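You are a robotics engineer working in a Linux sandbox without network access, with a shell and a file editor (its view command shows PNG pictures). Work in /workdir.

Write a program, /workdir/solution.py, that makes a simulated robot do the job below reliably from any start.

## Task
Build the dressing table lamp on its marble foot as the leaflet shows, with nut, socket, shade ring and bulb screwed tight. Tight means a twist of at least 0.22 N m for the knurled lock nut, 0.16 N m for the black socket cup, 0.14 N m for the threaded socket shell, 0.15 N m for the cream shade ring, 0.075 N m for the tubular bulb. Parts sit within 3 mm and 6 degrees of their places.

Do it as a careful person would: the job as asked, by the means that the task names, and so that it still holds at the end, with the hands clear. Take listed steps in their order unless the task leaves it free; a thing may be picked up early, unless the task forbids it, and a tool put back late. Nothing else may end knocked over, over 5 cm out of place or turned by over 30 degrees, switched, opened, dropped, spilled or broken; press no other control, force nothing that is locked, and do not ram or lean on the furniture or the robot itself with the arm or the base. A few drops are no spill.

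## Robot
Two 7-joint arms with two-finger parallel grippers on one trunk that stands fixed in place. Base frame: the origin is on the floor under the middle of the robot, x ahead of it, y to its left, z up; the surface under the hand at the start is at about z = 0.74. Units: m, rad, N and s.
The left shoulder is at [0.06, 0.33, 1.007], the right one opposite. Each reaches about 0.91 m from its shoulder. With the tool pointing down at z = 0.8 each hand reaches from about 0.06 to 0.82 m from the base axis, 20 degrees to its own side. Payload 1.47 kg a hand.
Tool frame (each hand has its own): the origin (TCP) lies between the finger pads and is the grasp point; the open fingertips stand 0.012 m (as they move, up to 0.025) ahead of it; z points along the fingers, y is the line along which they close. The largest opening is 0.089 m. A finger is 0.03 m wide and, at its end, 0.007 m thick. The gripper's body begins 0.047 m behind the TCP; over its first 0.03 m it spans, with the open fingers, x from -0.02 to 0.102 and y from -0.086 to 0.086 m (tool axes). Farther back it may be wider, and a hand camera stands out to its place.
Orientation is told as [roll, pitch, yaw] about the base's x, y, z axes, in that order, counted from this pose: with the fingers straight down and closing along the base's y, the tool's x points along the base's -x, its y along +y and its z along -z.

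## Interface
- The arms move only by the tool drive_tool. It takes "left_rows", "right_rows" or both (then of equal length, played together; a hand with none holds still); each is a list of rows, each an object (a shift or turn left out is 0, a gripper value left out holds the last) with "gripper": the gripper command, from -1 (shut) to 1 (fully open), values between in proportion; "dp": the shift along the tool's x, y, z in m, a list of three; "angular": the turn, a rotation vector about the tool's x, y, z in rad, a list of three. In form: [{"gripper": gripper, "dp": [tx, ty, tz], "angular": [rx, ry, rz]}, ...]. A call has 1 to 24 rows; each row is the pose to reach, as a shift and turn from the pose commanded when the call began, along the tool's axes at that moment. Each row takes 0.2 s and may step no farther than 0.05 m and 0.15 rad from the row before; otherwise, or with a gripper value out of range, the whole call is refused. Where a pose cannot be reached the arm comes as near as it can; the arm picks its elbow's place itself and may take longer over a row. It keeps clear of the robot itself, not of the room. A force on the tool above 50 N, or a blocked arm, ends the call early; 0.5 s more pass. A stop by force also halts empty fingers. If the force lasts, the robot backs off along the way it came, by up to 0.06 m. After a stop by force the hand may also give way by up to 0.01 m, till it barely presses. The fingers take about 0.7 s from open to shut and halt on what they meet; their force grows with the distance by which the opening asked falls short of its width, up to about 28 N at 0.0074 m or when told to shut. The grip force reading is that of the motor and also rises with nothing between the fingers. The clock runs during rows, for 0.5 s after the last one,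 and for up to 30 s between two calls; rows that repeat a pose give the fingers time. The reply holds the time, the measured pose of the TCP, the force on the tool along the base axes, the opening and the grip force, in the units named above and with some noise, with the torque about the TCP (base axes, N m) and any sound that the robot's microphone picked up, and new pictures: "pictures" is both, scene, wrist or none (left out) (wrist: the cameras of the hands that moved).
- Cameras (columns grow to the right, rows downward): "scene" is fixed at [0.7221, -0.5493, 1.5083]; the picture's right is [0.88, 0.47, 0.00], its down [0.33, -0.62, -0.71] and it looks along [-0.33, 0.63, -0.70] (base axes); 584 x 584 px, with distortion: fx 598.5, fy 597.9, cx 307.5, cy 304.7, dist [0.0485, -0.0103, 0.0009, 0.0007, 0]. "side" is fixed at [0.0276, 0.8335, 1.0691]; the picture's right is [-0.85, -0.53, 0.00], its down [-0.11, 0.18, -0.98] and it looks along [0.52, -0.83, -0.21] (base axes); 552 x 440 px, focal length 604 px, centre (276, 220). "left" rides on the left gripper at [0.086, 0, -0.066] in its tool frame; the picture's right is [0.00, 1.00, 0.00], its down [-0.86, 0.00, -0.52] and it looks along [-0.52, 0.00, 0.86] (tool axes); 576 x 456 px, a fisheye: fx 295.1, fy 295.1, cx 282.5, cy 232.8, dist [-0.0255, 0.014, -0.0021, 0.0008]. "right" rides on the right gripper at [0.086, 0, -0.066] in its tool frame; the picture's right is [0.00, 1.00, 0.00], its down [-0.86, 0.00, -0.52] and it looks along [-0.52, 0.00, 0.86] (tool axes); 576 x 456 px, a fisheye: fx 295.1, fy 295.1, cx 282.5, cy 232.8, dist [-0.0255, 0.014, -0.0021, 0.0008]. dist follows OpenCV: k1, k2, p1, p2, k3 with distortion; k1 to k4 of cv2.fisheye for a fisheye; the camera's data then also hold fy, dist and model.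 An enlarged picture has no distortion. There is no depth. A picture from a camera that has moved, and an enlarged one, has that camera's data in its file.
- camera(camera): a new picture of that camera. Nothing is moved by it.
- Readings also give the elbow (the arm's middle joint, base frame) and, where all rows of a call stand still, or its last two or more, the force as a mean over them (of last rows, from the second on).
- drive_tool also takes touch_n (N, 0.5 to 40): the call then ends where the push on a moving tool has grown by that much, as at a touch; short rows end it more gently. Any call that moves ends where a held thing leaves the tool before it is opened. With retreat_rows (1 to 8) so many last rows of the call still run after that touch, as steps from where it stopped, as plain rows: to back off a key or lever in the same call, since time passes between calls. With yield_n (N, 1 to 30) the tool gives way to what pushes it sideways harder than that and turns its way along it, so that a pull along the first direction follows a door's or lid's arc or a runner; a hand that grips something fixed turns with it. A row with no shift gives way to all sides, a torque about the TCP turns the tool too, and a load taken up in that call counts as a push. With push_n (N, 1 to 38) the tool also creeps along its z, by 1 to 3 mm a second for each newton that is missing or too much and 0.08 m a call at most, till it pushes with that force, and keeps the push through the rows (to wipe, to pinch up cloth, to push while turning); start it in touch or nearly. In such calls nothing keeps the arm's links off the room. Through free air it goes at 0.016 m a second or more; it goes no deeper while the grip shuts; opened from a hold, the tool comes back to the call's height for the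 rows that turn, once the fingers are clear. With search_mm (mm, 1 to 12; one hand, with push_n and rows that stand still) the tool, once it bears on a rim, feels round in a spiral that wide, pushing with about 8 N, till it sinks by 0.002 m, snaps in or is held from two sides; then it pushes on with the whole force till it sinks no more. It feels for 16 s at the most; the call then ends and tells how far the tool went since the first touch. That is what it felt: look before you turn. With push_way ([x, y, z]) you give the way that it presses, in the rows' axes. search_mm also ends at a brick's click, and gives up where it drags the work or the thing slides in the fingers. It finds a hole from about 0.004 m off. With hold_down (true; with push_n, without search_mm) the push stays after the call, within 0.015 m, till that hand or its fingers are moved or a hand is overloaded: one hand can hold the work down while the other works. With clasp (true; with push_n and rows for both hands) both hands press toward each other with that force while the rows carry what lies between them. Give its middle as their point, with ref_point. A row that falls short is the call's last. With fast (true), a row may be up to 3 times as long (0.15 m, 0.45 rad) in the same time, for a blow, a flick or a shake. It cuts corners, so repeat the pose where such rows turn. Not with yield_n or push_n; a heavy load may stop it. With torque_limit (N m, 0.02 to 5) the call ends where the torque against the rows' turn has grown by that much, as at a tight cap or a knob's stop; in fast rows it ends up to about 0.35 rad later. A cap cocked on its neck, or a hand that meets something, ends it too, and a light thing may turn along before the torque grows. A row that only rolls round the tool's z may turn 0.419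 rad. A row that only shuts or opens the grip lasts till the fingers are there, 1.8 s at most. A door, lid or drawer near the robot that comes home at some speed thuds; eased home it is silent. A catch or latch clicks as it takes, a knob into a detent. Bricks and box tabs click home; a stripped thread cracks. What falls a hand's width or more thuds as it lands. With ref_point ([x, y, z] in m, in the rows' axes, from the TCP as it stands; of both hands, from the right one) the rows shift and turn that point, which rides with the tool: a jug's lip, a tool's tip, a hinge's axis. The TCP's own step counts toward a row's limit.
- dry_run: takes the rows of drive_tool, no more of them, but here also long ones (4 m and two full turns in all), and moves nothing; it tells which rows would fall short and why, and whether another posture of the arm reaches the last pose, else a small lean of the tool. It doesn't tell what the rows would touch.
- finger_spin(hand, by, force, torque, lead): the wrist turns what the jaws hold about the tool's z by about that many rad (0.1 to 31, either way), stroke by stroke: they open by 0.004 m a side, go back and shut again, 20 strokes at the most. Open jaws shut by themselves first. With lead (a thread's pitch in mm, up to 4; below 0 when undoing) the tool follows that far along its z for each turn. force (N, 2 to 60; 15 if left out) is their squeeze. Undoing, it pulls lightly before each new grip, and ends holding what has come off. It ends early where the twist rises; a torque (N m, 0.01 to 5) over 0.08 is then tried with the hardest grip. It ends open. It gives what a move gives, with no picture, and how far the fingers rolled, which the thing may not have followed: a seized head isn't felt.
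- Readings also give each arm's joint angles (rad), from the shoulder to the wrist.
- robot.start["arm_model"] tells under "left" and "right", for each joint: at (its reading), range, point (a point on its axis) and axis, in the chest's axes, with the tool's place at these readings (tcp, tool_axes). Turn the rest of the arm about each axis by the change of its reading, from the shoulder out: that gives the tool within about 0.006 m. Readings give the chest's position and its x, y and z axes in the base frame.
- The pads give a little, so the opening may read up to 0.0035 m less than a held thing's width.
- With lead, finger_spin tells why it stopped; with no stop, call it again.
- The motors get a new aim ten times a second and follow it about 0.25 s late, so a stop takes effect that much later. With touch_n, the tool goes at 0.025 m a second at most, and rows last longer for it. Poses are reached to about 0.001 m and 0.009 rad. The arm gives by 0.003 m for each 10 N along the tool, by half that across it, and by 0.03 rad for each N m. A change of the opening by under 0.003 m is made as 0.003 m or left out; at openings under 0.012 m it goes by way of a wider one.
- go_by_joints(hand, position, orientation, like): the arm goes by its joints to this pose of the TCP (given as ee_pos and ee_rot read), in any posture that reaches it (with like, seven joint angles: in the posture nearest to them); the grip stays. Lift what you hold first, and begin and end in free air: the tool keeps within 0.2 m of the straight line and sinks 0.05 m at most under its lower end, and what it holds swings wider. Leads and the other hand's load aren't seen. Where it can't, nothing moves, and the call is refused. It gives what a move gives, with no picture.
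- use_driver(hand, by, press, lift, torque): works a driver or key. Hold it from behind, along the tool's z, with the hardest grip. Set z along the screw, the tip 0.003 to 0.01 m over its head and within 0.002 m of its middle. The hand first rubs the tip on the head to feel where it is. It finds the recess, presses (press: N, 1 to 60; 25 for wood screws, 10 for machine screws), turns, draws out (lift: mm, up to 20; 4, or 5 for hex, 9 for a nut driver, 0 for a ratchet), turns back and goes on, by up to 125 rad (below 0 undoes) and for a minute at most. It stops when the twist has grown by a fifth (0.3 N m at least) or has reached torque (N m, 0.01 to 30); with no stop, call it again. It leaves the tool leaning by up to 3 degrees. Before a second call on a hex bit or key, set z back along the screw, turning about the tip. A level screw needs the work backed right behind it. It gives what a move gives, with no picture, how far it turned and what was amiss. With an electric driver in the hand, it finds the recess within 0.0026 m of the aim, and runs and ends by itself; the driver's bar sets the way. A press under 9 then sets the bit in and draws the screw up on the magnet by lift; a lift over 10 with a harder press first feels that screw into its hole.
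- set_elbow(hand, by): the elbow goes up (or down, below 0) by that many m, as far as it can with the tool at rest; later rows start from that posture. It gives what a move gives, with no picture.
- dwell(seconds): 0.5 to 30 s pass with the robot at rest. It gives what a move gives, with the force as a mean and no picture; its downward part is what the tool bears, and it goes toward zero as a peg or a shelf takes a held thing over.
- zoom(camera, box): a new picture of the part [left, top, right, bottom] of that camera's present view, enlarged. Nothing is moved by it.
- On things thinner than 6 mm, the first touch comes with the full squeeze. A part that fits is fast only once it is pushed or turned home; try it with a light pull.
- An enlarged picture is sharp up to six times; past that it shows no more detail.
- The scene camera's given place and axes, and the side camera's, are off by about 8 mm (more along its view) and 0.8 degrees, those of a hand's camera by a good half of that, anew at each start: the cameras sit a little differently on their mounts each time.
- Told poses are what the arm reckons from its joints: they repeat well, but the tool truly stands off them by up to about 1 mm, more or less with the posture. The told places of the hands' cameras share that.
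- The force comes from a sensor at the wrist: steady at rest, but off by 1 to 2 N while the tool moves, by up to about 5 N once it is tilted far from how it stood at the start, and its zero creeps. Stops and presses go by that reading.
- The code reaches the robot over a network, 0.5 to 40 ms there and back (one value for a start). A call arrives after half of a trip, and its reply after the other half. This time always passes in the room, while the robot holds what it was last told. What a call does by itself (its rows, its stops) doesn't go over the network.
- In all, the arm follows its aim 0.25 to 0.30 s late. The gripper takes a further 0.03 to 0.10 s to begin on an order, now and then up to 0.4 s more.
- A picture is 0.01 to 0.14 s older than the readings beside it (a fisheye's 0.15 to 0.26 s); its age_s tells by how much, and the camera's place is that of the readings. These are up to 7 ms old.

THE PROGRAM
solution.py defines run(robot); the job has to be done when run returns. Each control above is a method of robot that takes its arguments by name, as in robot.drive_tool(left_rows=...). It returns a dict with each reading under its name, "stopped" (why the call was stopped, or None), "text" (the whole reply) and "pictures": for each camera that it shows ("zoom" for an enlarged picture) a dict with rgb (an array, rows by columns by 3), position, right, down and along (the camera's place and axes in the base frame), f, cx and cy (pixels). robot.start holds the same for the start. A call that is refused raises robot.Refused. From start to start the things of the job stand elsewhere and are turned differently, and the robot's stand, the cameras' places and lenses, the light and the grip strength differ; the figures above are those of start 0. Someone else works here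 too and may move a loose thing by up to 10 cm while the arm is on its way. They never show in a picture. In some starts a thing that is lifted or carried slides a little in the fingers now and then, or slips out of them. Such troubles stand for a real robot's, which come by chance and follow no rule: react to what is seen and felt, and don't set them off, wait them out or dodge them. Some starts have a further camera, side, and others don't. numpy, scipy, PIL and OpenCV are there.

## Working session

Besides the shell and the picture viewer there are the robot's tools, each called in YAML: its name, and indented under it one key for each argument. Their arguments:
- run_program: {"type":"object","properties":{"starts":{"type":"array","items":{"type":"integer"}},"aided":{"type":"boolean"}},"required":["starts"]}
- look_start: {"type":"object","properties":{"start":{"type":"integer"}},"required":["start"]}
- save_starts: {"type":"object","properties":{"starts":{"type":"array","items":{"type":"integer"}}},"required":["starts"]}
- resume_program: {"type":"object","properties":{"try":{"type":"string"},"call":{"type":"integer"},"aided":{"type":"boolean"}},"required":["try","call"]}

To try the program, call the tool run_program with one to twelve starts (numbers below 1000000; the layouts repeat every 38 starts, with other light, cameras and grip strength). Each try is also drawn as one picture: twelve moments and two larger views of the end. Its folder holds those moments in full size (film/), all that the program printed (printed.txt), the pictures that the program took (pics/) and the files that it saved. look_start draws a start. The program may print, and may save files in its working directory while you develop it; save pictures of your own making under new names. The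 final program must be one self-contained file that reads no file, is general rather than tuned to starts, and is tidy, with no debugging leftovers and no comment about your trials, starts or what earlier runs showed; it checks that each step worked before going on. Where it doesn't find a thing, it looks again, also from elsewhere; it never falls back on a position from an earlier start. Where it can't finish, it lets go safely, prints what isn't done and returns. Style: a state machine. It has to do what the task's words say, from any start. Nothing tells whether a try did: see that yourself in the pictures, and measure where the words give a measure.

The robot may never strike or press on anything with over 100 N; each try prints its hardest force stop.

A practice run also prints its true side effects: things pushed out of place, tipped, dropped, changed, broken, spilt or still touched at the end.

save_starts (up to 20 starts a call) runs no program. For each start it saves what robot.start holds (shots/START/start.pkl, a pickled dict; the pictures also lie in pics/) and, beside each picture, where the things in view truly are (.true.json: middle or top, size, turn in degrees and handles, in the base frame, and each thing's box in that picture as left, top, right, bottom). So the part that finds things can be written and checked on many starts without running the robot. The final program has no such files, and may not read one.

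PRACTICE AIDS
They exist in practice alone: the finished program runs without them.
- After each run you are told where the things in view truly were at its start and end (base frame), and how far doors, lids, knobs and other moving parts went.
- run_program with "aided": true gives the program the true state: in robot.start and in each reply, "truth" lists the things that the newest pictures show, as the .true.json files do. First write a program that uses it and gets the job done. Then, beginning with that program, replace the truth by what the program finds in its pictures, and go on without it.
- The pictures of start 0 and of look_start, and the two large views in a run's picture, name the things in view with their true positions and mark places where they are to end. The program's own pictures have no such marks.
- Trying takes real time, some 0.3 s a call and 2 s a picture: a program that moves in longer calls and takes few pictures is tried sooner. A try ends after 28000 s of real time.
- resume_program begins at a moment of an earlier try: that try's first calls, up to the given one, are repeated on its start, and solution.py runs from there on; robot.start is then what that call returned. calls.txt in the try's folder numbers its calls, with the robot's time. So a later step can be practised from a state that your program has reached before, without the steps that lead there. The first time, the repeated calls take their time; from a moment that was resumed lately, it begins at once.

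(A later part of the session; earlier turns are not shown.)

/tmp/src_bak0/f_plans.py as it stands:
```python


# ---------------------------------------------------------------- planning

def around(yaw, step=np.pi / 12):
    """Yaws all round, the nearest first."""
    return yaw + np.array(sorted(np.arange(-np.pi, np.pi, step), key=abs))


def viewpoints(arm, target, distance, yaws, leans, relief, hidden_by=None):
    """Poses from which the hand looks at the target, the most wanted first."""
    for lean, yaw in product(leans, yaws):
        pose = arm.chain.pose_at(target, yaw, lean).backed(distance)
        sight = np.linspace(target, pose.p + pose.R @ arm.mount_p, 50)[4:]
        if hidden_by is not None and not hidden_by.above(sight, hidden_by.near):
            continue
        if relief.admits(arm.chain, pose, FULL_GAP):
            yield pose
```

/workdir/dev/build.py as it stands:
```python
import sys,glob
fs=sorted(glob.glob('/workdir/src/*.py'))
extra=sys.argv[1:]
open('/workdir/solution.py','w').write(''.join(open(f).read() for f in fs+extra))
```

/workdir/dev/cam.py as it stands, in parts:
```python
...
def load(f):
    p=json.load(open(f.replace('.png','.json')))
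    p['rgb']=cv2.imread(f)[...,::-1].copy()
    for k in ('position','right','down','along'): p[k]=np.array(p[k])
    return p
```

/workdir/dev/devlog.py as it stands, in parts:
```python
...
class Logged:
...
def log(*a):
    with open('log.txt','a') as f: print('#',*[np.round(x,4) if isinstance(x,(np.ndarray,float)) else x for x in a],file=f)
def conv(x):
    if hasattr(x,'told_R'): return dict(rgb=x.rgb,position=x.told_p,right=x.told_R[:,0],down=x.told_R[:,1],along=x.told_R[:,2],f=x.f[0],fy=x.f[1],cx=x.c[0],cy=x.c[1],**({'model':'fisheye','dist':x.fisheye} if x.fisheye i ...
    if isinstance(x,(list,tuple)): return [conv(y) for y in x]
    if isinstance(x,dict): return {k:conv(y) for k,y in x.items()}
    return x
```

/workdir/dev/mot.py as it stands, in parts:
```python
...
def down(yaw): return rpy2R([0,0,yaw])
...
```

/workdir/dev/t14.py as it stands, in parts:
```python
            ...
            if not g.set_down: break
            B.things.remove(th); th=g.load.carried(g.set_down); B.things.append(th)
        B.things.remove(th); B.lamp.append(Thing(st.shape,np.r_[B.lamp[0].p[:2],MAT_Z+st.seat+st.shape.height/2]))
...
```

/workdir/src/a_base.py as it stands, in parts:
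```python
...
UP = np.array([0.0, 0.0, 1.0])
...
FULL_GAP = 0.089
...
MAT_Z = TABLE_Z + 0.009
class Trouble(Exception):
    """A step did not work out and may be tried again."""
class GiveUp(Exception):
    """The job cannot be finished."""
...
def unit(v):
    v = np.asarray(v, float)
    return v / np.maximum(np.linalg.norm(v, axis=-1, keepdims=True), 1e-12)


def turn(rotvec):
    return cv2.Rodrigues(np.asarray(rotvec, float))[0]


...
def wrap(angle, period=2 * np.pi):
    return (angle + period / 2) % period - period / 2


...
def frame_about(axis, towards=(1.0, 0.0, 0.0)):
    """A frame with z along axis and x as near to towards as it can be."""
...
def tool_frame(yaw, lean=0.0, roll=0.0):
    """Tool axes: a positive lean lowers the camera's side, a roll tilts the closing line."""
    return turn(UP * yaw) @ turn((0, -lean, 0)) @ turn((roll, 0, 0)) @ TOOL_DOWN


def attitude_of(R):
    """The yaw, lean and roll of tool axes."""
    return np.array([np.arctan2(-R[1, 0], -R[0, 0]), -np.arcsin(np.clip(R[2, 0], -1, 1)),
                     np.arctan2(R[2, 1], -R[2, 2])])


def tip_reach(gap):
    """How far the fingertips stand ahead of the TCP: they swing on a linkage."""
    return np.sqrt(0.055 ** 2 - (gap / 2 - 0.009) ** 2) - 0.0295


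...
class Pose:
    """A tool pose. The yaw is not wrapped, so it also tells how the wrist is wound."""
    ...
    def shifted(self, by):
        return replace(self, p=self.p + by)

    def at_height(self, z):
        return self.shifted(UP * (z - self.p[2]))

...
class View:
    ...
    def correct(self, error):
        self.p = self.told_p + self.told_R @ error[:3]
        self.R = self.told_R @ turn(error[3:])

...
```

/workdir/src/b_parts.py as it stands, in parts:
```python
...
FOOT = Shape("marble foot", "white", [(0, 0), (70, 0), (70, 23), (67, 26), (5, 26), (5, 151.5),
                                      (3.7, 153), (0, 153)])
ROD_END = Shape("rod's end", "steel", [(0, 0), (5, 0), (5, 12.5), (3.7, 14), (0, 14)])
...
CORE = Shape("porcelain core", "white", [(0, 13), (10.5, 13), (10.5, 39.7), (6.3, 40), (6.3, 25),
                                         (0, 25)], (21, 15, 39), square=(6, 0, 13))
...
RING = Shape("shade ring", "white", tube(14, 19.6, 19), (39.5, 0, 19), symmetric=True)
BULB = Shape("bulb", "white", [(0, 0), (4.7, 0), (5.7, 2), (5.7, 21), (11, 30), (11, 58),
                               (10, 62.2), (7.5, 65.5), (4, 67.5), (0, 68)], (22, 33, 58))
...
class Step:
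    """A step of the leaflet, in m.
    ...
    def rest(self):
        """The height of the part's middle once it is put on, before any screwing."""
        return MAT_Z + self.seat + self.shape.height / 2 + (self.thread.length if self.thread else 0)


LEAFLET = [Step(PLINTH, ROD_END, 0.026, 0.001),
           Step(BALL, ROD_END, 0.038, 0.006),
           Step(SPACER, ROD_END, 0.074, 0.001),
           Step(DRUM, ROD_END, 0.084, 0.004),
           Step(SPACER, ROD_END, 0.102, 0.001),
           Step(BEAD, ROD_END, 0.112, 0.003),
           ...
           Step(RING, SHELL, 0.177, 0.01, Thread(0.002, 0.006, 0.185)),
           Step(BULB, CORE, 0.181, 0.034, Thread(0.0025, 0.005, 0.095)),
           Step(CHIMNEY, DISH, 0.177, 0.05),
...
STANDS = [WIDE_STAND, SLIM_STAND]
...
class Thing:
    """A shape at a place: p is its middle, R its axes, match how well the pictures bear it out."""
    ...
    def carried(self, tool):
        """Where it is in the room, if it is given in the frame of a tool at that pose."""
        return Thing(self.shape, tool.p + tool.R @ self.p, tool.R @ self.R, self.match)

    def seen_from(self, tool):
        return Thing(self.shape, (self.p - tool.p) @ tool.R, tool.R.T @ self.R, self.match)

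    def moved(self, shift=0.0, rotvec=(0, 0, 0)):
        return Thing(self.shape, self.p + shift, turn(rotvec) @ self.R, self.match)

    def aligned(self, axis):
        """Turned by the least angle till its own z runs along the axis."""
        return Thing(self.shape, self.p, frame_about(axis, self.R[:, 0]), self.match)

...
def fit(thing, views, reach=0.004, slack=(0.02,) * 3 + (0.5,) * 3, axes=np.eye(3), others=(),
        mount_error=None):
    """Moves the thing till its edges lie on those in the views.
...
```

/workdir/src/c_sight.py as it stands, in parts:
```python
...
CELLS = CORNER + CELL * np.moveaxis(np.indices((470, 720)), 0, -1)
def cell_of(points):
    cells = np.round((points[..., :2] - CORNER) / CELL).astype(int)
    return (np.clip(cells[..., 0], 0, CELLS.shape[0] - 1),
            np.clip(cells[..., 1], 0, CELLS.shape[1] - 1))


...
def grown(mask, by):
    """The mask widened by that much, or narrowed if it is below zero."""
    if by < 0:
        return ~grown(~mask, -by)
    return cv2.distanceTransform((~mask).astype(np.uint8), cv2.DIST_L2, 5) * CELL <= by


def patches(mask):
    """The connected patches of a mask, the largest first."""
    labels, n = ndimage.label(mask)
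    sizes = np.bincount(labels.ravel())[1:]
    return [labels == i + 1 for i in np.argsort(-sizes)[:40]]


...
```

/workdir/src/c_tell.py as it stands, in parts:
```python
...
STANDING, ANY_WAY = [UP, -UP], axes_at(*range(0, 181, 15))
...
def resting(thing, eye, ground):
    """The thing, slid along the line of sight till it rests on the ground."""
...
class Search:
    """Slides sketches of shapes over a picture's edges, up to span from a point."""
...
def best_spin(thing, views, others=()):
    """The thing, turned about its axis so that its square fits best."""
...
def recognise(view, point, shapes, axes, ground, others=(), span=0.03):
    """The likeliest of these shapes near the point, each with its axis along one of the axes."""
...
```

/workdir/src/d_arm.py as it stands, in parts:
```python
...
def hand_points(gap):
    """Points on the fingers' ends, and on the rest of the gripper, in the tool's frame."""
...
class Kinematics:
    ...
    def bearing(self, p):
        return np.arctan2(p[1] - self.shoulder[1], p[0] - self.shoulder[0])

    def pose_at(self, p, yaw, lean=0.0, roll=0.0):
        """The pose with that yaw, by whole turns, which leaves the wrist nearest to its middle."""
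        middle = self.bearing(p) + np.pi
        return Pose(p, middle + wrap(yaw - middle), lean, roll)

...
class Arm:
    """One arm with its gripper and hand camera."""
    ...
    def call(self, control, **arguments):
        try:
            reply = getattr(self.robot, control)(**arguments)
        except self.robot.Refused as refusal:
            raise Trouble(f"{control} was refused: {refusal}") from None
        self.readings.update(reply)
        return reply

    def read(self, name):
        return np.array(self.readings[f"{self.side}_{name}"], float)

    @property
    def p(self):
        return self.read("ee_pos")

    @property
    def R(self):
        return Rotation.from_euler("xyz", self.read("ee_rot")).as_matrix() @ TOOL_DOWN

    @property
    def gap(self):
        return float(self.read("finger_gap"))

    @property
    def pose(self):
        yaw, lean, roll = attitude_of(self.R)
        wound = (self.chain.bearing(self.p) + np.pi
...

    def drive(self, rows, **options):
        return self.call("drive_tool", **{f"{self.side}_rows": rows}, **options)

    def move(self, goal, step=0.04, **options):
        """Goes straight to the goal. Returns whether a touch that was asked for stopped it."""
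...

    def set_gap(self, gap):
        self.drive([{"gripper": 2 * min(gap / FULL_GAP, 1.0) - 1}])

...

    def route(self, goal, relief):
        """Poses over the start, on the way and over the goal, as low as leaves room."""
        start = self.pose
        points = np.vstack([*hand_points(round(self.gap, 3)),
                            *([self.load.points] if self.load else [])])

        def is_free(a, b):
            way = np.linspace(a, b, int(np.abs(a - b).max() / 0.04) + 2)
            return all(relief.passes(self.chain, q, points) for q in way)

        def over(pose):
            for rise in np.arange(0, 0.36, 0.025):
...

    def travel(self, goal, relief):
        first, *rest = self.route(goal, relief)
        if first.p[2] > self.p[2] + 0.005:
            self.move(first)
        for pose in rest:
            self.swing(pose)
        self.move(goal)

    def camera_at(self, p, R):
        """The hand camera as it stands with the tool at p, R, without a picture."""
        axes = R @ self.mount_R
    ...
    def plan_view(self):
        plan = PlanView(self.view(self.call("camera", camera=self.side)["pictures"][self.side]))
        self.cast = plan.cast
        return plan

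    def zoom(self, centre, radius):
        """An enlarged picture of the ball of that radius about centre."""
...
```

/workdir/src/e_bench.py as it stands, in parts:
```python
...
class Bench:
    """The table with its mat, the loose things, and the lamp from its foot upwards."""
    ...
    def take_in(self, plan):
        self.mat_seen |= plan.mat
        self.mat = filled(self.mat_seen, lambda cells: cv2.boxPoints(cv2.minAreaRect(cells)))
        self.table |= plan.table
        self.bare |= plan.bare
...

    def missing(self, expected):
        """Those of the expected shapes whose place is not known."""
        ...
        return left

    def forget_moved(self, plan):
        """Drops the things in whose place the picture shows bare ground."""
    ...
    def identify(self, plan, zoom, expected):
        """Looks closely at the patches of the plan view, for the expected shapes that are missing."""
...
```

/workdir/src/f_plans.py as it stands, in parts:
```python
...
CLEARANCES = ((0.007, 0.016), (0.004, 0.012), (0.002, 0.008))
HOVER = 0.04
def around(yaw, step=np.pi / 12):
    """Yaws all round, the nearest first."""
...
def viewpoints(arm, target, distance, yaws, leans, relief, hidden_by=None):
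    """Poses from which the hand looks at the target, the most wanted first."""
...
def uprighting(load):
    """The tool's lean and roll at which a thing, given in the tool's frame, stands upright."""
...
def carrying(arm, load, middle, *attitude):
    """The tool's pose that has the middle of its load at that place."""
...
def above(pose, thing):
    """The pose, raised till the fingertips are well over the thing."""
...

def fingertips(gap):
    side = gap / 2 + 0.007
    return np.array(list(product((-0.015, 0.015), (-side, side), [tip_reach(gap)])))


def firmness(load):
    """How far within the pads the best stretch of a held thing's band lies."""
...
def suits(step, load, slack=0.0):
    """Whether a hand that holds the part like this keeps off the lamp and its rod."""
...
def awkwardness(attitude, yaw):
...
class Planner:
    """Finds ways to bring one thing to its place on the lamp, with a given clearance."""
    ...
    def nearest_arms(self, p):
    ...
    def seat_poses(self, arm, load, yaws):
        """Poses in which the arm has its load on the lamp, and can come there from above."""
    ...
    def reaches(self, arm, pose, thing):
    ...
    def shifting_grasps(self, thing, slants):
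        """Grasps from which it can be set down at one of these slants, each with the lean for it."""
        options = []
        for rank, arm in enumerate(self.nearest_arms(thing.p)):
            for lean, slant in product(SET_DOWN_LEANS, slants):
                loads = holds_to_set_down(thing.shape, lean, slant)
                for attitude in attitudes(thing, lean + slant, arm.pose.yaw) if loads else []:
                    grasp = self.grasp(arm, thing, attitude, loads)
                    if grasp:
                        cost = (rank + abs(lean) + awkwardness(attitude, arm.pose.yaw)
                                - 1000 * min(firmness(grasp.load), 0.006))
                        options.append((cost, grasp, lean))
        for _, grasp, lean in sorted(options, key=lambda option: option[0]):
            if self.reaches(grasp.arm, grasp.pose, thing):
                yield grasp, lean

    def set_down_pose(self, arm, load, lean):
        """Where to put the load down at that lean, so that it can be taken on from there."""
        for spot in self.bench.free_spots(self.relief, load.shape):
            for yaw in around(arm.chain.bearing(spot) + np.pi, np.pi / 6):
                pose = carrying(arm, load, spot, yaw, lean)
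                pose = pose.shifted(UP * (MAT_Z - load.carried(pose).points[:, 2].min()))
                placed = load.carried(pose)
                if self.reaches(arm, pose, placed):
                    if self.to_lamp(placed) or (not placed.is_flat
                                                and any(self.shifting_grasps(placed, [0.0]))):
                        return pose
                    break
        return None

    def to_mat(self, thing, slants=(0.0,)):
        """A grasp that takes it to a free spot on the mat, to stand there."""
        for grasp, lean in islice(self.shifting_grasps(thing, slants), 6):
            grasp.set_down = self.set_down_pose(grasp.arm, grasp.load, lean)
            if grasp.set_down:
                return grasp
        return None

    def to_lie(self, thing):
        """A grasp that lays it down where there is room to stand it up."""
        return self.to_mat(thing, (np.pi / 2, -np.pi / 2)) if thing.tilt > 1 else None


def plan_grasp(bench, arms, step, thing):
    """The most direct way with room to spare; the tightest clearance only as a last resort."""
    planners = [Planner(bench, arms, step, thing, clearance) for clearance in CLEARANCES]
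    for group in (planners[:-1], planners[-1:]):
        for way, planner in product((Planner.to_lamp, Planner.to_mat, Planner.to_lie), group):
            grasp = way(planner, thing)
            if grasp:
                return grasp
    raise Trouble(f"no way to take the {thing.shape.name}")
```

```bash
cd /workdir && python3 - <<'EOF'
p='src/f_plans.py'; s=open(p).read()
s=s.replace('''                        cost = (rank + abs(lean) + awkwardness(attitude, arm.pose.yaw)
                                - 1000 * min(firmness(grasp.load), 0.006))''','''                        cost = (rank + abs(lean) + 2.5 * abs(slant) + awkwardness(attitude, arm.pose.yaw)
                                - 1000 * min(firmness(grasp.load), 0.006))''')
s=s.replace('''                placed = load.carried(pose)
                if self.reaches(arm, pose, placed):''','''                placed = let_go(load.carried(pose))
                if self.reaches(arm, pose, placed):''')
s=s.replace('''    def to_mat(self, thing, slants=(0.0,)):
        """A grasp that takes it to a free spot on the mat, to stand there."""
''','''    def to_mat(self, thing, slants):
        """A grasp that takes it to a free spot on the mat."""
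''')
s=s.replace('''    def to_lie(self, thing):''','''    def to_stand(self, thing):
        """A grasp that stands it up; a squat thing settles by itself from a slant."""
        is_squat = thing.shape.height < thing.shape.radius
        return self.to_mat(thing, (0.0, 0.3, -0.3, 0.55, -0.55) if is_squat else (0.0,))

    def to_lie(self, thing):''')
s=s.replace("(Planner.to_lamp, Planner.to_mat, Planner.to_lie)","(Planner.to_lamp, Planner.to_stand, Planner.to_lie)")
s=s.replace('''def fingertips(gap):''','''def let_go(thing):
    """How a thing that is let go on the mat comes to rest."""
    if thing.tilt < 0.8:
        thing = thing.aligned(UP)
    return thing.moved(UP * (MAT_Z - thing.points[:, 2].min()))


def fingertips(gap):''')
open(p,'w').write(s)

p='src/b_parts.py'; s=open(p).read()
s=s.replace("Step(BULB, CORE, 0.181","Step(BULB, RING, 0.181")
open(p,'w').write(s)

p='src/d_arm.py'; s=open(p).read()
s=s.replace('''    def set_gap(self, gap):''','''    def settle(self, goal):
        """Goes to a goal near by, and makes up for what the arm falls short of it."""
        for _ in range(3):
            self.move(goal, 0.02)
            if np.linalg.norm(goal.p - self.p) < 0.0003:
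                break

    def set_gap(self, gap):''')
s=s.replace('''    def route(self, goal, relief):''','''    def route(self, goal, relief, gap):''')
s=s.replace('''hand_points(round(self.gap, 3)),''','''hand_points(round(gap, 3)),''')
s=s.replace('''    def travel(self, goal, relief):
        first, *rest = self.route(goal, relief)
''','''    def travel(self, goal, relief, gap=None):
        """Goes up, over and down to the goal; the fingers take the gap before coming down."""
        first, *rest = self.route(goal, relief, max(gap or 0, self.gap))
''')
s=s.replace('''            self.swing(pose)
        self.move(goal)
''','''            self.swing(pose)
        if gap and abs(gap - self.gap) > 0.002:
            self.set_gap(gap)
        self.move(goal)
''')
s=s.replace('''    def drive(self, rows, **options):''','''    @property
    def is_home(self):
        return np.linalg.norm(self.p - self.home.p) < 0.02

    def is_holding(self, shape):
        return shape.width - 0.005 < self.gap < shape.width + 0.003

    def drive(self, rows, **options):''')
open(p,'w').write(s)
EOF
cat > src/g_job.py <<'EOF'


# ---------------------------------------------------------------- looking closely

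def find_foot(view, point):
    """The foot near the point on the mat, as this one picture shows it."""
    foot = Search(view, point + UP * FOOT.height / 2, 0.04, FOOT.size).place(FOOT, UP)
    foot = resting(foot, view.p, np.full(CELLS.shape[:2], MAT_Z))
    sight = unit(view.p - foot.p)
    return max((fit(foot.moved(sight * by), [view], slack=(0.02,) * 3 + (1e-5,) * 3)
                for by in (-0.012, 0, 0.012)), key=lambda thing: thing.match)


def calibrate(arm, foot, views):
    """Fits the camera's place on its mount to views of the foot from all round."""
    height = UP * (MAT_Z + FOOT.height / 2)
    seen = [find_foot(view, foot.p - UP * FOOT.height / 2).p - height for view in views]
    slopes = np.vstack([np.hstack([np.eye(3)[:, :2], -view.R]) for view in views])
    x = np.linalg.lstsq(slopes, np.concatenate(seen), rcond=None)[0]
    arm.mount_error[:3] += x[2:]
    for view in views:
        view.correct(arm.mount_error)
    foot = Thing(FOOT, height + np.r_[x[:2], 0])
    for reach in (0.004, 0.002):
        foot = fit(foot, views, reach, (0.02, 0.02) + (1e-5,) * 4, mount_error=arm.mount_error)
    return foot


def examine(arm, thing, bench):
    """What really lies where the thing is thought to be, if anything."""
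    view = arm.zoom(thing.p, thing.shape.size + 0.022)
    others = [other for other in bench.things + bench.lamp if other is not thing]
    alike = {step.shape for step in LEAFLET} | set(STANDS)
    found = (recognise(view, thing.p, [thing.shape], ANY_WAY, bench.ground, others, 0.015)
             + recognise(view, thing.p, alike, STANDING, bench.ground, others, 0.015))
    best = max(found, key=lambda seen: seen.match + 0.04 * seen.is_flat
               + 0.08 * (seen.shape is thing.shape))
    return best if best.match > 0.45 else None


def measure_load(arm):
    """Where the held thing sits in the hand: about where it was taken, unless it has slid."""
    pose = arm.pose
    expected = arm.load.carried(pose)
    view = arm.zoom(expected.p, expected.shape.size + 0.012)
    expected = best_spin(fit(expected, [view], 0.002, (0.002, 0.001, 0.0002) + (0.002,) * 3, pose.R),
                         [view])
    spin = pose.R.T @ expected.axis * 0.1
    firm = fit(expected, [view], 0.002, np.r_[0.003, 0.001, 0.0002, np.abs(spin) + 0.002], pose.R)
    loose = max((fit(expected.moved(-UP * sag), [view], 0.004, (0.01, 0.001, 0.01, 0.1, 0.3, 0.3),
                     pose.R) for sag in (0, 0.004, 0.008)), key=lambda thing: thing.match)
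    best = loose if loose.match > firm.match + 0.06 else firm
    if best.match < 0.3:
        raise Trouble(f"the {best.shape.name} is not to be made out in the hand")
    return best.seen_from(pose)


def measure_lamp(arm, thing, lamp):
    """Where a part of the lamp is, on the footing that it stands level at its height."""
    view = arm.zoom(thing.p, thing.shape.size + 0.012)
    others = [other for other in lamp[1:] if other.shape is not thing.shape]
    others += [arm.load.carried(arm.pose)] if arm.load else []
    slack = (0.005, 0.005, 1e-5, 1e-5, 1e-5, 0.1)
    thing = best_spin(fit(thing, [view], 0.004, slack, others=others), [view], others)
    return fit(thing, [view], 0.002, slack, others=others)


# ---------------------------------------------------------------- the job

class State(Enum):
    CLEAR_VIEW = auto()
    FIND_FOOT = auto()
    CALIBRATE = auto()
    SURVEY = auto()
    CHOOSE = auto()
    APPROACH = auto()
    PICK = auto()
    SET_DOWN = auto()
    ALIGN = auto()
    PUT_ON = auto()
    SCREW = auto()
    CHECK = auto()
    RECOVER = auto()
    PARK = auto()
    END = auto()


class Job:
    """The state machine: each state has a method of its name, which returns the next state."""

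    STATIONS = [(-0.06, -0.14), (-0.06, 0.14), (0.06, -0.22), (0.06, 0.22), (-0.12, -0.3), (-0.12, 0.3),
                (0.1, -0.03), (-0.14, 0.03)]
    PATIENCE = 8

    def __init__(self, robot):
        readings = dict(robot.start)
        self.arms = [Arm(robot, side, readings) for side in ("right", "left")]
        self.bench = Bench([arm.chain.shoulder for arm in self.arms])
        self.arm = self.arms[0]
        self.uncalibrated = list(self.arms)
        self.to_do = list(LEAFLET)
        self.stations = list(self.STATIONS)
        self.thing = self.grasp = self.seat = self.failed = None
        self.troubles = 0

    def run(self):
        state = State.CLEAR_VIEW
        while state is not State.END:
            try:
                state = getattr(self, state.name.lower())()
            except Trouble as trouble:
                print(f"Trouble in {state.name}: {trouble}")
                self.troubles += 1
                if self.troubles > self.PATIENCE:
                    raise GiveUp(trouble) from None
                if state is not State.RECOVER:
                    self.failed = state
                state = State.RECOVER

    @property
    def step(self):
        return self.to_do[0]

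    @property
    def expected(self):
        return [step.shape for step in self.to_do] + STANDS

    def planner(self, clearance=CLEARANCES[1]):
        return Planner(self.bench, self.arms, self.step, None, clearance)

    def go(self, arm, pose, gap=None):
        """Brings the arm to the pose, with the other one out of the way."""
        relief = self.bench.relief()
        for other in self.arms:
            if other is not arm and not other.is_home:
                other.travel(other.home, relief)
        self.arm = arm
        arm.travel(pose, relief, gap)

    def rise(self):
        """Draws the hand straight up, till it and its load are over what stands below."""
        arm = self.arm
        points = arm.load.carried(arm.pose).points if arm.load else arm.p + fingertips(arm.gap) @ arm.R.T
        below = self.bench.relief(margin=0.02).close[cell_of(np.vstack([points, arm.p]))].max()
        arm.move(arm.pose.shifted(UP * max(below + 0.02 - points[:, 2].min(), 0.0)), 0.015)

    def release(self):
        self.arm.set_gap(self.grasp.opening)
        self.arm.load = None

    def clear_view(self):
        for arm in self.arms[::-1] if self.troubles % 2 == 0 else self.arms:
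            arm.move(arm.pose.at_height(max(arm.p[2], 1.1)))
            arm.swing(arm.home)
        return State.FIND_FOOT

    def find_foot(self):
        arm, bench = self.arm, self.bench
        for place in ((0.38, -0.04), (0.42, -0.14), (0.34, 0.06)):
            arm.swing(arm.chain.pose_at(np.r_[place, 1.12], 0))
            arm.move(arm.pose)
            plan = arm.plan_view()
            bench.take_in(plan)
            for patch in patches(grown(plan.odd & plan.mat, -0.045))[:1]:
                point = np.r_[CELLS[patch].mean(axis=0), MAT_Z]
                point[:2] += 0.026 * (plan.view.p - point)[:2] / (plan.view.p - point)[2]
                view = arm.zoom(point + UP * 0.06, 0.14)
                foot = resting(find_foot(view, point), view.p, bench.ground)
                if foot.match > 0.4:
                    bench.lamp = [foot]
                    return State.CALIBRATE
        raise Trouble("the marble foot is not in sight")

    def calibrate(self):
        arm, foot, relief = self.uncalibrated[0], self.bench.lamp[0], self.bench.relief()
        middle, views = arm.chain.bearing(foot.p) + np.pi, []
        for yaw, lean in ((2.3, 0), (1.2, -0.45), (0.75, 0), (-0.75, 0), (-1.2, 0.45), (-2.3, 0)):
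            yaws = around(middle - yaw * np.sign(arm.home.p[1]) * -1)[:5]
            for pose in islice(viewpoints(arm, foot.p, 0.15, yaws, (lean, lean / 2, 0), relief), 1):
                self.go(arm, pose, FULL_GAP)
                views.append(arm.zoom(foot.p, 0.115))
        foot = calibrate(arm, foot, views)
        if len(views) < 4 or foot.match < 0.35:
            arm.mount_error[:] = 0
            raise Trouble("the views of the foot do not agree")
        if arm is self.arms[0]:
            self.bench = Bench(self.bench.shoulders)
        self.bench.lamp = [foot]
        self.uncalibrated.remove(arm)
        return State.SURVEY

    def survey(self):
        if not self.stations:
            raise GiveUp(f"the {self.step.shape.name} is not to be found")
        bench, relief = self.bench, self.bench.relief()
        target = np.r_[bench.lamp[0].p[:2] + self.stations.pop(0), MAT_Z]
        arms = [arm for arm in self.planner().nearest_arms(target) if arm not in self.uncalibrated]
        if self.uncalibrated or len(self.stations) == len(self.STATIONS) - 2:
            arms = [self.arm]
        for arm, pose in islice(((arm, pose) for arm in arms for pose
                                 in viewpoints(arm, target, 0.37, around(0), (0,), relief)), 1):
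            self.go(arm, pose, FULL_GAP)
            plan = arm.plan_view()
            bench.take_in(plan)
            bench.forget_moved(plan)
            bench.identify(plan, arm.zoom, self.expected)
        return State.CALIBRATE if self.uncalibrated else State.CHOOSE

    def choose(self):
        if not self.to_do:
            return State.PARK
        things = [thing for thing in self.bench.things if thing.shape is self.step.shape]
        if not things or (self.bench.missing(self.expected) and len(self.stations) > 4):
            return State.SURVEY
        self.thing = max(things, key=lambda thing: thing.match + thing.is_flat)
        return State.APPROACH

    def approach(self):
        thing, bench = self.thing, self.bench
        grasp = self.grasp = plan_grasp(bench, self.arms, self.step, thing)
        self.go(grasp.arm, above(grasp.pose, thing), grasp.opening)
        seen = self.thing = examine(grasp.arm, thing, bench)
        bench.things.remove(thing)
        if seen is None:
            raise Trouble(f"the {thing.shape.name} is not where it was")
        bench.things.append(seen)
        swing = np.cross(thing.axis, seen.axis) * np.sign(thing.axis @ seen.axis)
        if (seen.shape is not thing.shape or seen.is_flat != thing.is_flat or abs(seen.tilt - thing.tilt) > 1
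                or np.linalg.norm(seen.p - thing.p) > 0.006 or np.linalg.norm(swing) > 0.12):
            return State.CHOOSE
        grasp.pose = carrying(grasp.arm, grasp.load, seen.p, *attitude_of(turn(swing) @ grasp.pose.R))
        return State.PICK

    def pick(self):
        arm, grasp, thing = self.arm, self.grasp, self.thing
        arm.move(above(grasp.pose, thing))
        arm.move(grasp.pose, 0.004, touch_n=6)
        if arm.p[2] > grasp.pose.p[2] + 0.004:
            raise Trouble("the fingers met something on the way down")
        arm.settle(grasp.pose.at_height(max(grasp.pose.p[2], arm.p[2] - 0.001)))
        arm.set_gap(0)
        if not arm.is_holding(thing.shape):
            raise Trouble(f"the fingers missed the {thing.shape.name}")
        held = thing.seen_from(arm.pose)
        arm.load = Thing(thing.shape, held.p * (1, 0, 1), frame_about(grasp.load.R[:, 2], held.R[:, 0]))
        self.bench.things.remove(thing)
        arm.move(above(grasp.pose, thing), 0.015)
        return State.SET_DOWN if grasp.set_down else State.ALIGN

    def set_down(self):
        arm, pose = self.arm, self.grasp.set_down
        self.go(arm, above(pose, arm.load.carried(pose)))
        arm.load = measure_load(arm)
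        if self.grasp.load.carried(pose).tilt < 0.1 and -1.25 < uprighting(arm.load)[0] < 0.6:
            pose = carrying(arm, arm.load, self.grasp.load.carried(pose).p, pose.yaw, *uprighting(arm.load))
        pose = pose.shifted(UP * (MAT_Z - arm.load.carried(pose).points[:, 2].min()))
        arm.move(pose.shifted(UP * 0.012), 0.01)
        arm.move(pose.shifted(-UP * 0.005), 0.001, touch_n=4)
        placed = let_go(arm.load.carried(arm.pose))
        self.release()
        self.bench.things.append(placed)
        self.rise()
        return State.CHOOSE

    def onto(self):
        """The thing on the lamp that centres the next part."""
        foot = self.bench.lamp[0]
        if self.step.onto is ROD_END:
            return Thing(ROD_END, foot.p + UP * (FOOT.height - ROD_END.height) / 2)
        return next(thing for thing in self.bench.lamp if thing.shape is self.step.onto)

    def align(self):
        arm, step, bench, onto = self.arm, self.step, self.bench, self.onto()
        hover = bench.lamp_top + HOVER + step.shape.height / 2
        yaws = around(arm.chain.bearing(onto.p) + np.pi + 1.3 * self.troubles)
        if step.shape is CORE:
            yaws = self.square_yaws(onto, yaws[0])
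        seat = next(self.planner().seat_poses(arm, arm.load, yaws), None)
        if seat is None:
            raise Trouble(f"there is no room to put on the {step.shape.name}")
        self.go(arm, seat.shifted(UP * (hover - step.rest)))
        for _ in range(3):
            arm.load = measure_load(arm)
            onto = measure_lamp(arm, onto, bench.lamp)
            if onto.match < 0.3:
                raise Trouble("the lamp is not where it was")
            if not suits(step, arm.load, 0.003):
                raise Trouble(f"the {step.shape.name} has slid in the fingers")
            yaw = self.square_yaws(onto, seat.yaw)[0] if step.shape is CORE else seat.yaw
            seat = carrying(arm, arm.load, np.r_[onto.p[:2], step.rest], yaw, *uprighting(arm.load))
            over, was = seat.shifted(UP * (hover - step.rest)), arm.pose
            if np.linalg.norm(over.p - was.p) < 0.004 and np.abs(over.attitude - was.attitude).max() < 0.1:
                break
            arm.move(over)
        self.seat = seat
        return State.PUT_ON

    def square_yaws(self, socket, near):
        """The yaws that line the held core's peg up with the cup's socket."""
        peg = tool_frame(0, *uprighting(self.arm.load)) @ self.arm.load.R[:, 0]
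        yaw = np.arctan2(socket.R[1, 0], socket.R[0, 0]) - np.arctan2(peg[1], peg[0])
        return around(near + wrap(yaw - near, np.pi / 2), np.pi / 2)

    def put_on(self):
        arm, step, seat = self.arm, self.step, self.seat
        arm.settle(seat.shifted(UP * (self.bench.lamp_top + 0.004 + step.shape.height / 2 - step.rest)))
        arm.move(seat.shifted(-UP * 0.004), 0.0015, touch_n=8)
        if arm.p[2] > seat.p[2] + 0.0025:
            raise Trouble(f"the {step.shape.name} did not go down")
        self.thing = arm.load.carried(arm.pose).aligned(UP)
        self.release()
        if step.thread:
            return State.SCREW
        return State.CHECK

    def screw(self):
        arm, step, thread = self.arm, self.step, self.step.thread
        tips = step.rest - step.shape.height / 2 + step.tips
        pose = Pose(np.r_[self.thing.p[:2], tips + tip_reach(step.shape.width)], arm.pose.yaw)
        if abs(arm.pose.lean) > 0.1:
            arm.move(above(arm.pose, self.thing))
            arm.move(above(pose, self.thing))
        arm.settle(pose)
        for _ in range(3):
            stopped = arm.call("finger_spin", hand=arm.side, by=31, lead=1000 * thread.lead,
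                               torque=thread.torque)["stopped"]
            if stopped:
                break
        if not stopped or "torque asked for" not in stopped:
            raise Trouble(f"the {step.shape.name} did not get tight: {stopped}")
        if pose.p[2] - arm.p[2] < thread.length - 0.002:
            raise Trouble(f"the {step.shape.name} got tight too soon")
        return State.CHECK

    def check(self):
        arm, step, lamp = self.arm, self.step, self.bench.lamp
        thing = self.thing.moved(UP * (MAT_Z + step.seat + step.shape.height / 2 - self.thing.p[2]))
        arm.move(arm.pose.shifted(UP * (max(self.bench.lamp_top, thing.points[:, 2].max()) + 0.02
                                        - (arm.p + fingertips(arm.gap) @ arm.R.T)[:, 2].min())), 0.015)
        seen = measure_lamp(arm, thing, lamp)
        if seen.match < 0.3 or np.linalg.norm(seen.p - thing.p) > 0.004:
            raise Trouble(f"the {step.shape.name} is not to be seen in its place")
        lamp.append(seen)
        self.to_do.pop(0)
        self.troubles = 0
        return State.CHOOSE

    def recover(self):
        if self.arm.load and self.arm.is_holding(self.arm.load.shape):
            self.rise()
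            return State.ALIGN
        if self.failed in (State.APPROACH, State.PICK):
            self.release()
            self.rise()
            self.stations = list(self.STATIONS)
            return State.CHOOSE
        raise GiveUp(f"trouble in {self.failed.name}")

    def park(self):
        self.arm.travel(self.arm.home, self.bench.relief())
        return State.END


def run(robot):
    job = Job(robot)
    try:
        job.run()
        print("The lamp is built.")
    except GiveUp as reason:
        print(f"Gave up: {reason}. Not done: {', '.join(step.shape.name for step in job.to_do)}.")
EOF
cat > dev/trace.py <<'EOF'


# ---- dev only
import sys,os,pickle,time,traceback
sys.path.insert(0,'/workdir/dev')
from devlog import Logged,log,conv
_ctx={'n':0}
def _d(t): return 'None' if t is None else '%s p=%s ax=%s m=%.2f'%(t.shape.name.split()[-1],np.round(t.p*1000,1).tolist(),np.round(t.R[:,2],3).tolist(),t.match)+(' spin=%.1f'%np.degrees(np.arctan2(t.R[1,0],t.R[0,0])) if t.shape.square is not None else '')
def _tr(t):
    T=[x for x in (_ctx['robot'].truth or []) if t is not None and x['name'].split()[-1]==t.shape.name.split()[-1]]
    if not T: return ''
    x=min(T,key=lambda x:np.linalg.norm(t.p-x['centre'])); return 'ERR %s tilt %.0f/%s yaw %s'%(np.round((t.p-x['centre'])*1000,1).tolist(),np.degrees(t.tilt),x['tilt'],x['yaw'])
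def _pk(t): return t and (t.shape.name,t.p,t.R,t.match)
def _cv(v): return dict(conv(v),hand=(v.blockers[0].p,v.blockers[0].R,v.blockers[0].gap),cast=v.cast,n=_ctx['robot'].n)
def _save(kind,**k):
    pickle.dump(dict(k,kind=kind,view=_ctx['last'],err=_ctx['arm'].mount_error.copy(),truth=_ctx['robot'].truth),open('v%03d_%s.pkl'%(_ctx['robot'].n,kind),'wb'))
_view=Arm.view
def _view2(self,pic):
    v=_view(self,pic); c=_cv(v); c['rgb']=None; _ctx['last']=c; _ctx['arm']=self
    cv2.imwrite('v%03d.png'%_ctx['robot'].n,v.rgb[...,::-1]); return v
Arm.view=_view2
_examine,_measure_load,_measure_lamp,_plan_grasp,_calibrate,_identify=examine,measure_load,measure_lamp,plan_grasp,calibrate,Bench.identify
def examine(arm,thing,bench):
    r=_examine(arm,thing,bench); log('examine',_d(thing),'->',_d(r),_tr(r or thing)); _save('examine',thing=_pk(thing),got=_pk(r),others=[_pk(t) for t in bench.things+bench.lamp if t is not thing],mat=cv2.minAreaRect(cv2.findNonZero(bench.mat.astype(np.uint8)))); return r
def measure_load(arm,*a):
    was=arm.load
    try: r=_measure_load(arm,*a)
    except Trouble: _save('load',thing=_pk(was),got=None); raise
    log('load',_d(was),'->',_d(r),_tr(r.carried(arm.pose))); _save('load',thing=_pk(was),got=_pk(r)); return r
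def measure_lamp(arm,thing,lamp,*a,**k):
    r=_measure_lamp(arm,thing,lamp,*a,**k); log('lamp',_d(thing),'->',_d(r),_tr(r)); _save('lamp',thing=_pk(thing),got=_pk(r),others=[_pk(t) for t in lamp],load=_pk(arm.load)); return r
def plan_grasp(*a):
    g=_plan_grasp(*a); log('grasp',g.arm.side,g.pose.p,g.pose.attitude,'firm %.1f open %.0f'%(1000*firmness(g.load),1000*g.opening),*(['down',g.set_down.p,g.set_down.attitude] if g.set_down else [])); return g
def calibrate(arm,foot,views):
    r=_calibrate(arm,foot,views); log('cal',len(views),_d(r),arm.mount_error,_tr(r)); return r
def _identify2(self,plan,zoom,expected,*a):
    _save('plan',things=[_pk(t) for t in self.things],lamp=[_pk(t) for t in self.lamp]); T0=_ctx['robot'].truth; old=list(self.things); _identify(self,plan,zoom,expected,*a); _ctx['robot'].truth=T0
    for t in self.things:
        if t not in old: log('found',_d(t),_tr(t))
    log('missing',[m.name for m in self.missing(expected)])
Bench.identify=_identify2
def _wrap(name):
    f=getattr(Job,name)
    def g(self):
        log('=====',name.upper(),self.to_do[0].shape.name if self.to_do else '','troubles',self.troubles)
        try: return f(self)
        except Trouble as e: log('!!!!! TROUBLE',name,e); raise
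    setattr(Job,name,g)
for _s in State:
    if _s is not State.END: _wrap(_s.name.lower())
_run=run
def run(robot):
    _ctx['robot']=robot=Logged(robot)
    try: _run(robot)
    except Exception: log('!!!!! CRASH',traceback.format_exc()); raise
    log('END')
EOF
python3 dev/build.py dev/trace.py && python3 -c "import solution" && python3 dev/t14.py 0 1 16 27 34 | sed 's/ o16//g; s/ r-\?0.00//g'; df -h /workdir | tail -1; du -sh runs
```

```text
0 12s spacer [l t36 l0.30 f5.3>0.38 1.8s] [l t31 l-0.25 f6.9>0.00 0.4s] [l t17 l-0.00 f7.0>0.00 0.5s] [l t17 l-0.00 f7.0>0.00 0.5s]; core [r t90 l0.47 f6.2>-1.10 0.7s]; dish [r t14 l-0.06 f7.6>0.00 2.0s] [l t17 l-0.00 f8.8>0.00 0.5s] [l t17 l-0.00 f8.8>0.00 0.5s] [l t17 l-0.00 f8.8>0.00 0.5s]
1 11s spacer [l t25 l-0.11 f5.8>-0.25 0.5s] [l t17 l0.00 f7.0>0.00 0.5s] [l t17 l0.00 f7.0>0.00 0.5s] [l t17 l0.00 f7.0>0.00 0.5s]; cup [r t180 l0.37 f5.2>-1.20 1.6s] [l t90 l0.37 f8.0>-1.20 0.1s]; dish [r t18 l-0.00 r-0.08 f6.6>0.00 0.7s] [l t17 l-0.00 f8.8>0.00 0.6s] [l t17 l-0.00 f8.8>0.00 0.6s] [l t17 l-0.00 f8.8>0.00 0.6s]; ring [r t21 l0.12 f8.3>-0.25 2.1s]; chimney [r t90 l-1.07 f8.7>0.50 0.7s]
16 6s spacer [l t50 l0.09 f4.9>-0.25 0.3s] [l t31 l0.25 f6.9>0.00 0.5s] [l t17 l0.00 f7.0>0.00 0.5s] [l t17 l0.00 f7.0>0.00 0.5s]; cup [r t180 l0.37 f5.2>-1.20 0.3s] [l t90 l0.47 f7.1>-1.10 0.1s]; ring [r t15 l0.02 r-0.07 f8.3>-0.25 1.2s]; crown [l t15 l0.03 f8.8>-0.25 0.8s]
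27 8s plinth [r t21 l0.02 r-0.18 f5.8>0.00 2.0s] [r t17 l0.00 f8.1>0.00 0.5s] [r t17 l0.00 f8.1>0.00 0.5s] [r t17 l0.00 f8.1>0.00 0.5s]; spacer [l t35 l-0.29 f5.3>-1.20 0.5s] [l t17 l-0.00 f7.0>0.00 0.6s] [l t17 l-0.00 f7.0>0.00 0.6s] [l t17 l-0.00 f7.0>0.00 0.6s]; bead [l t29 l-0.23 f7.4>-0.75 0.8s]; ring [r t18 l-0.00 r-0.33 f8.4>0.00 0.8s]
34 4s spacer [l t47 l-0.23 f5.2>-0.50 0.4s] [l t31 l0.25 f6.9>0.00 0.5s] [l t17 l0.00 f7.0>0.00 0.5s] [l t17 l0.00 f7.0>0.00 0.5s]; ring [r t21 l-0.00 r-0.37 f8.0>0.00 1.0s]
/dev/vda        252G  2.3G   79G   3% /
671M	runs
```

```bash
cd /workdir && sed -i 's/1000 \* min(firmness(grasp.load), 0.006)/1000 * min(firmness(grasp.load), 0.0045)/' src/f_plans.py && sed -i 's/th=g.load.carried(g.set_down);/th=let_go(g.load.carried(g.set_down));/' dev/t14.py && python3 dev/build.py dev/trace.py && python3 -c "import solution"
```

```text
(no output)
```

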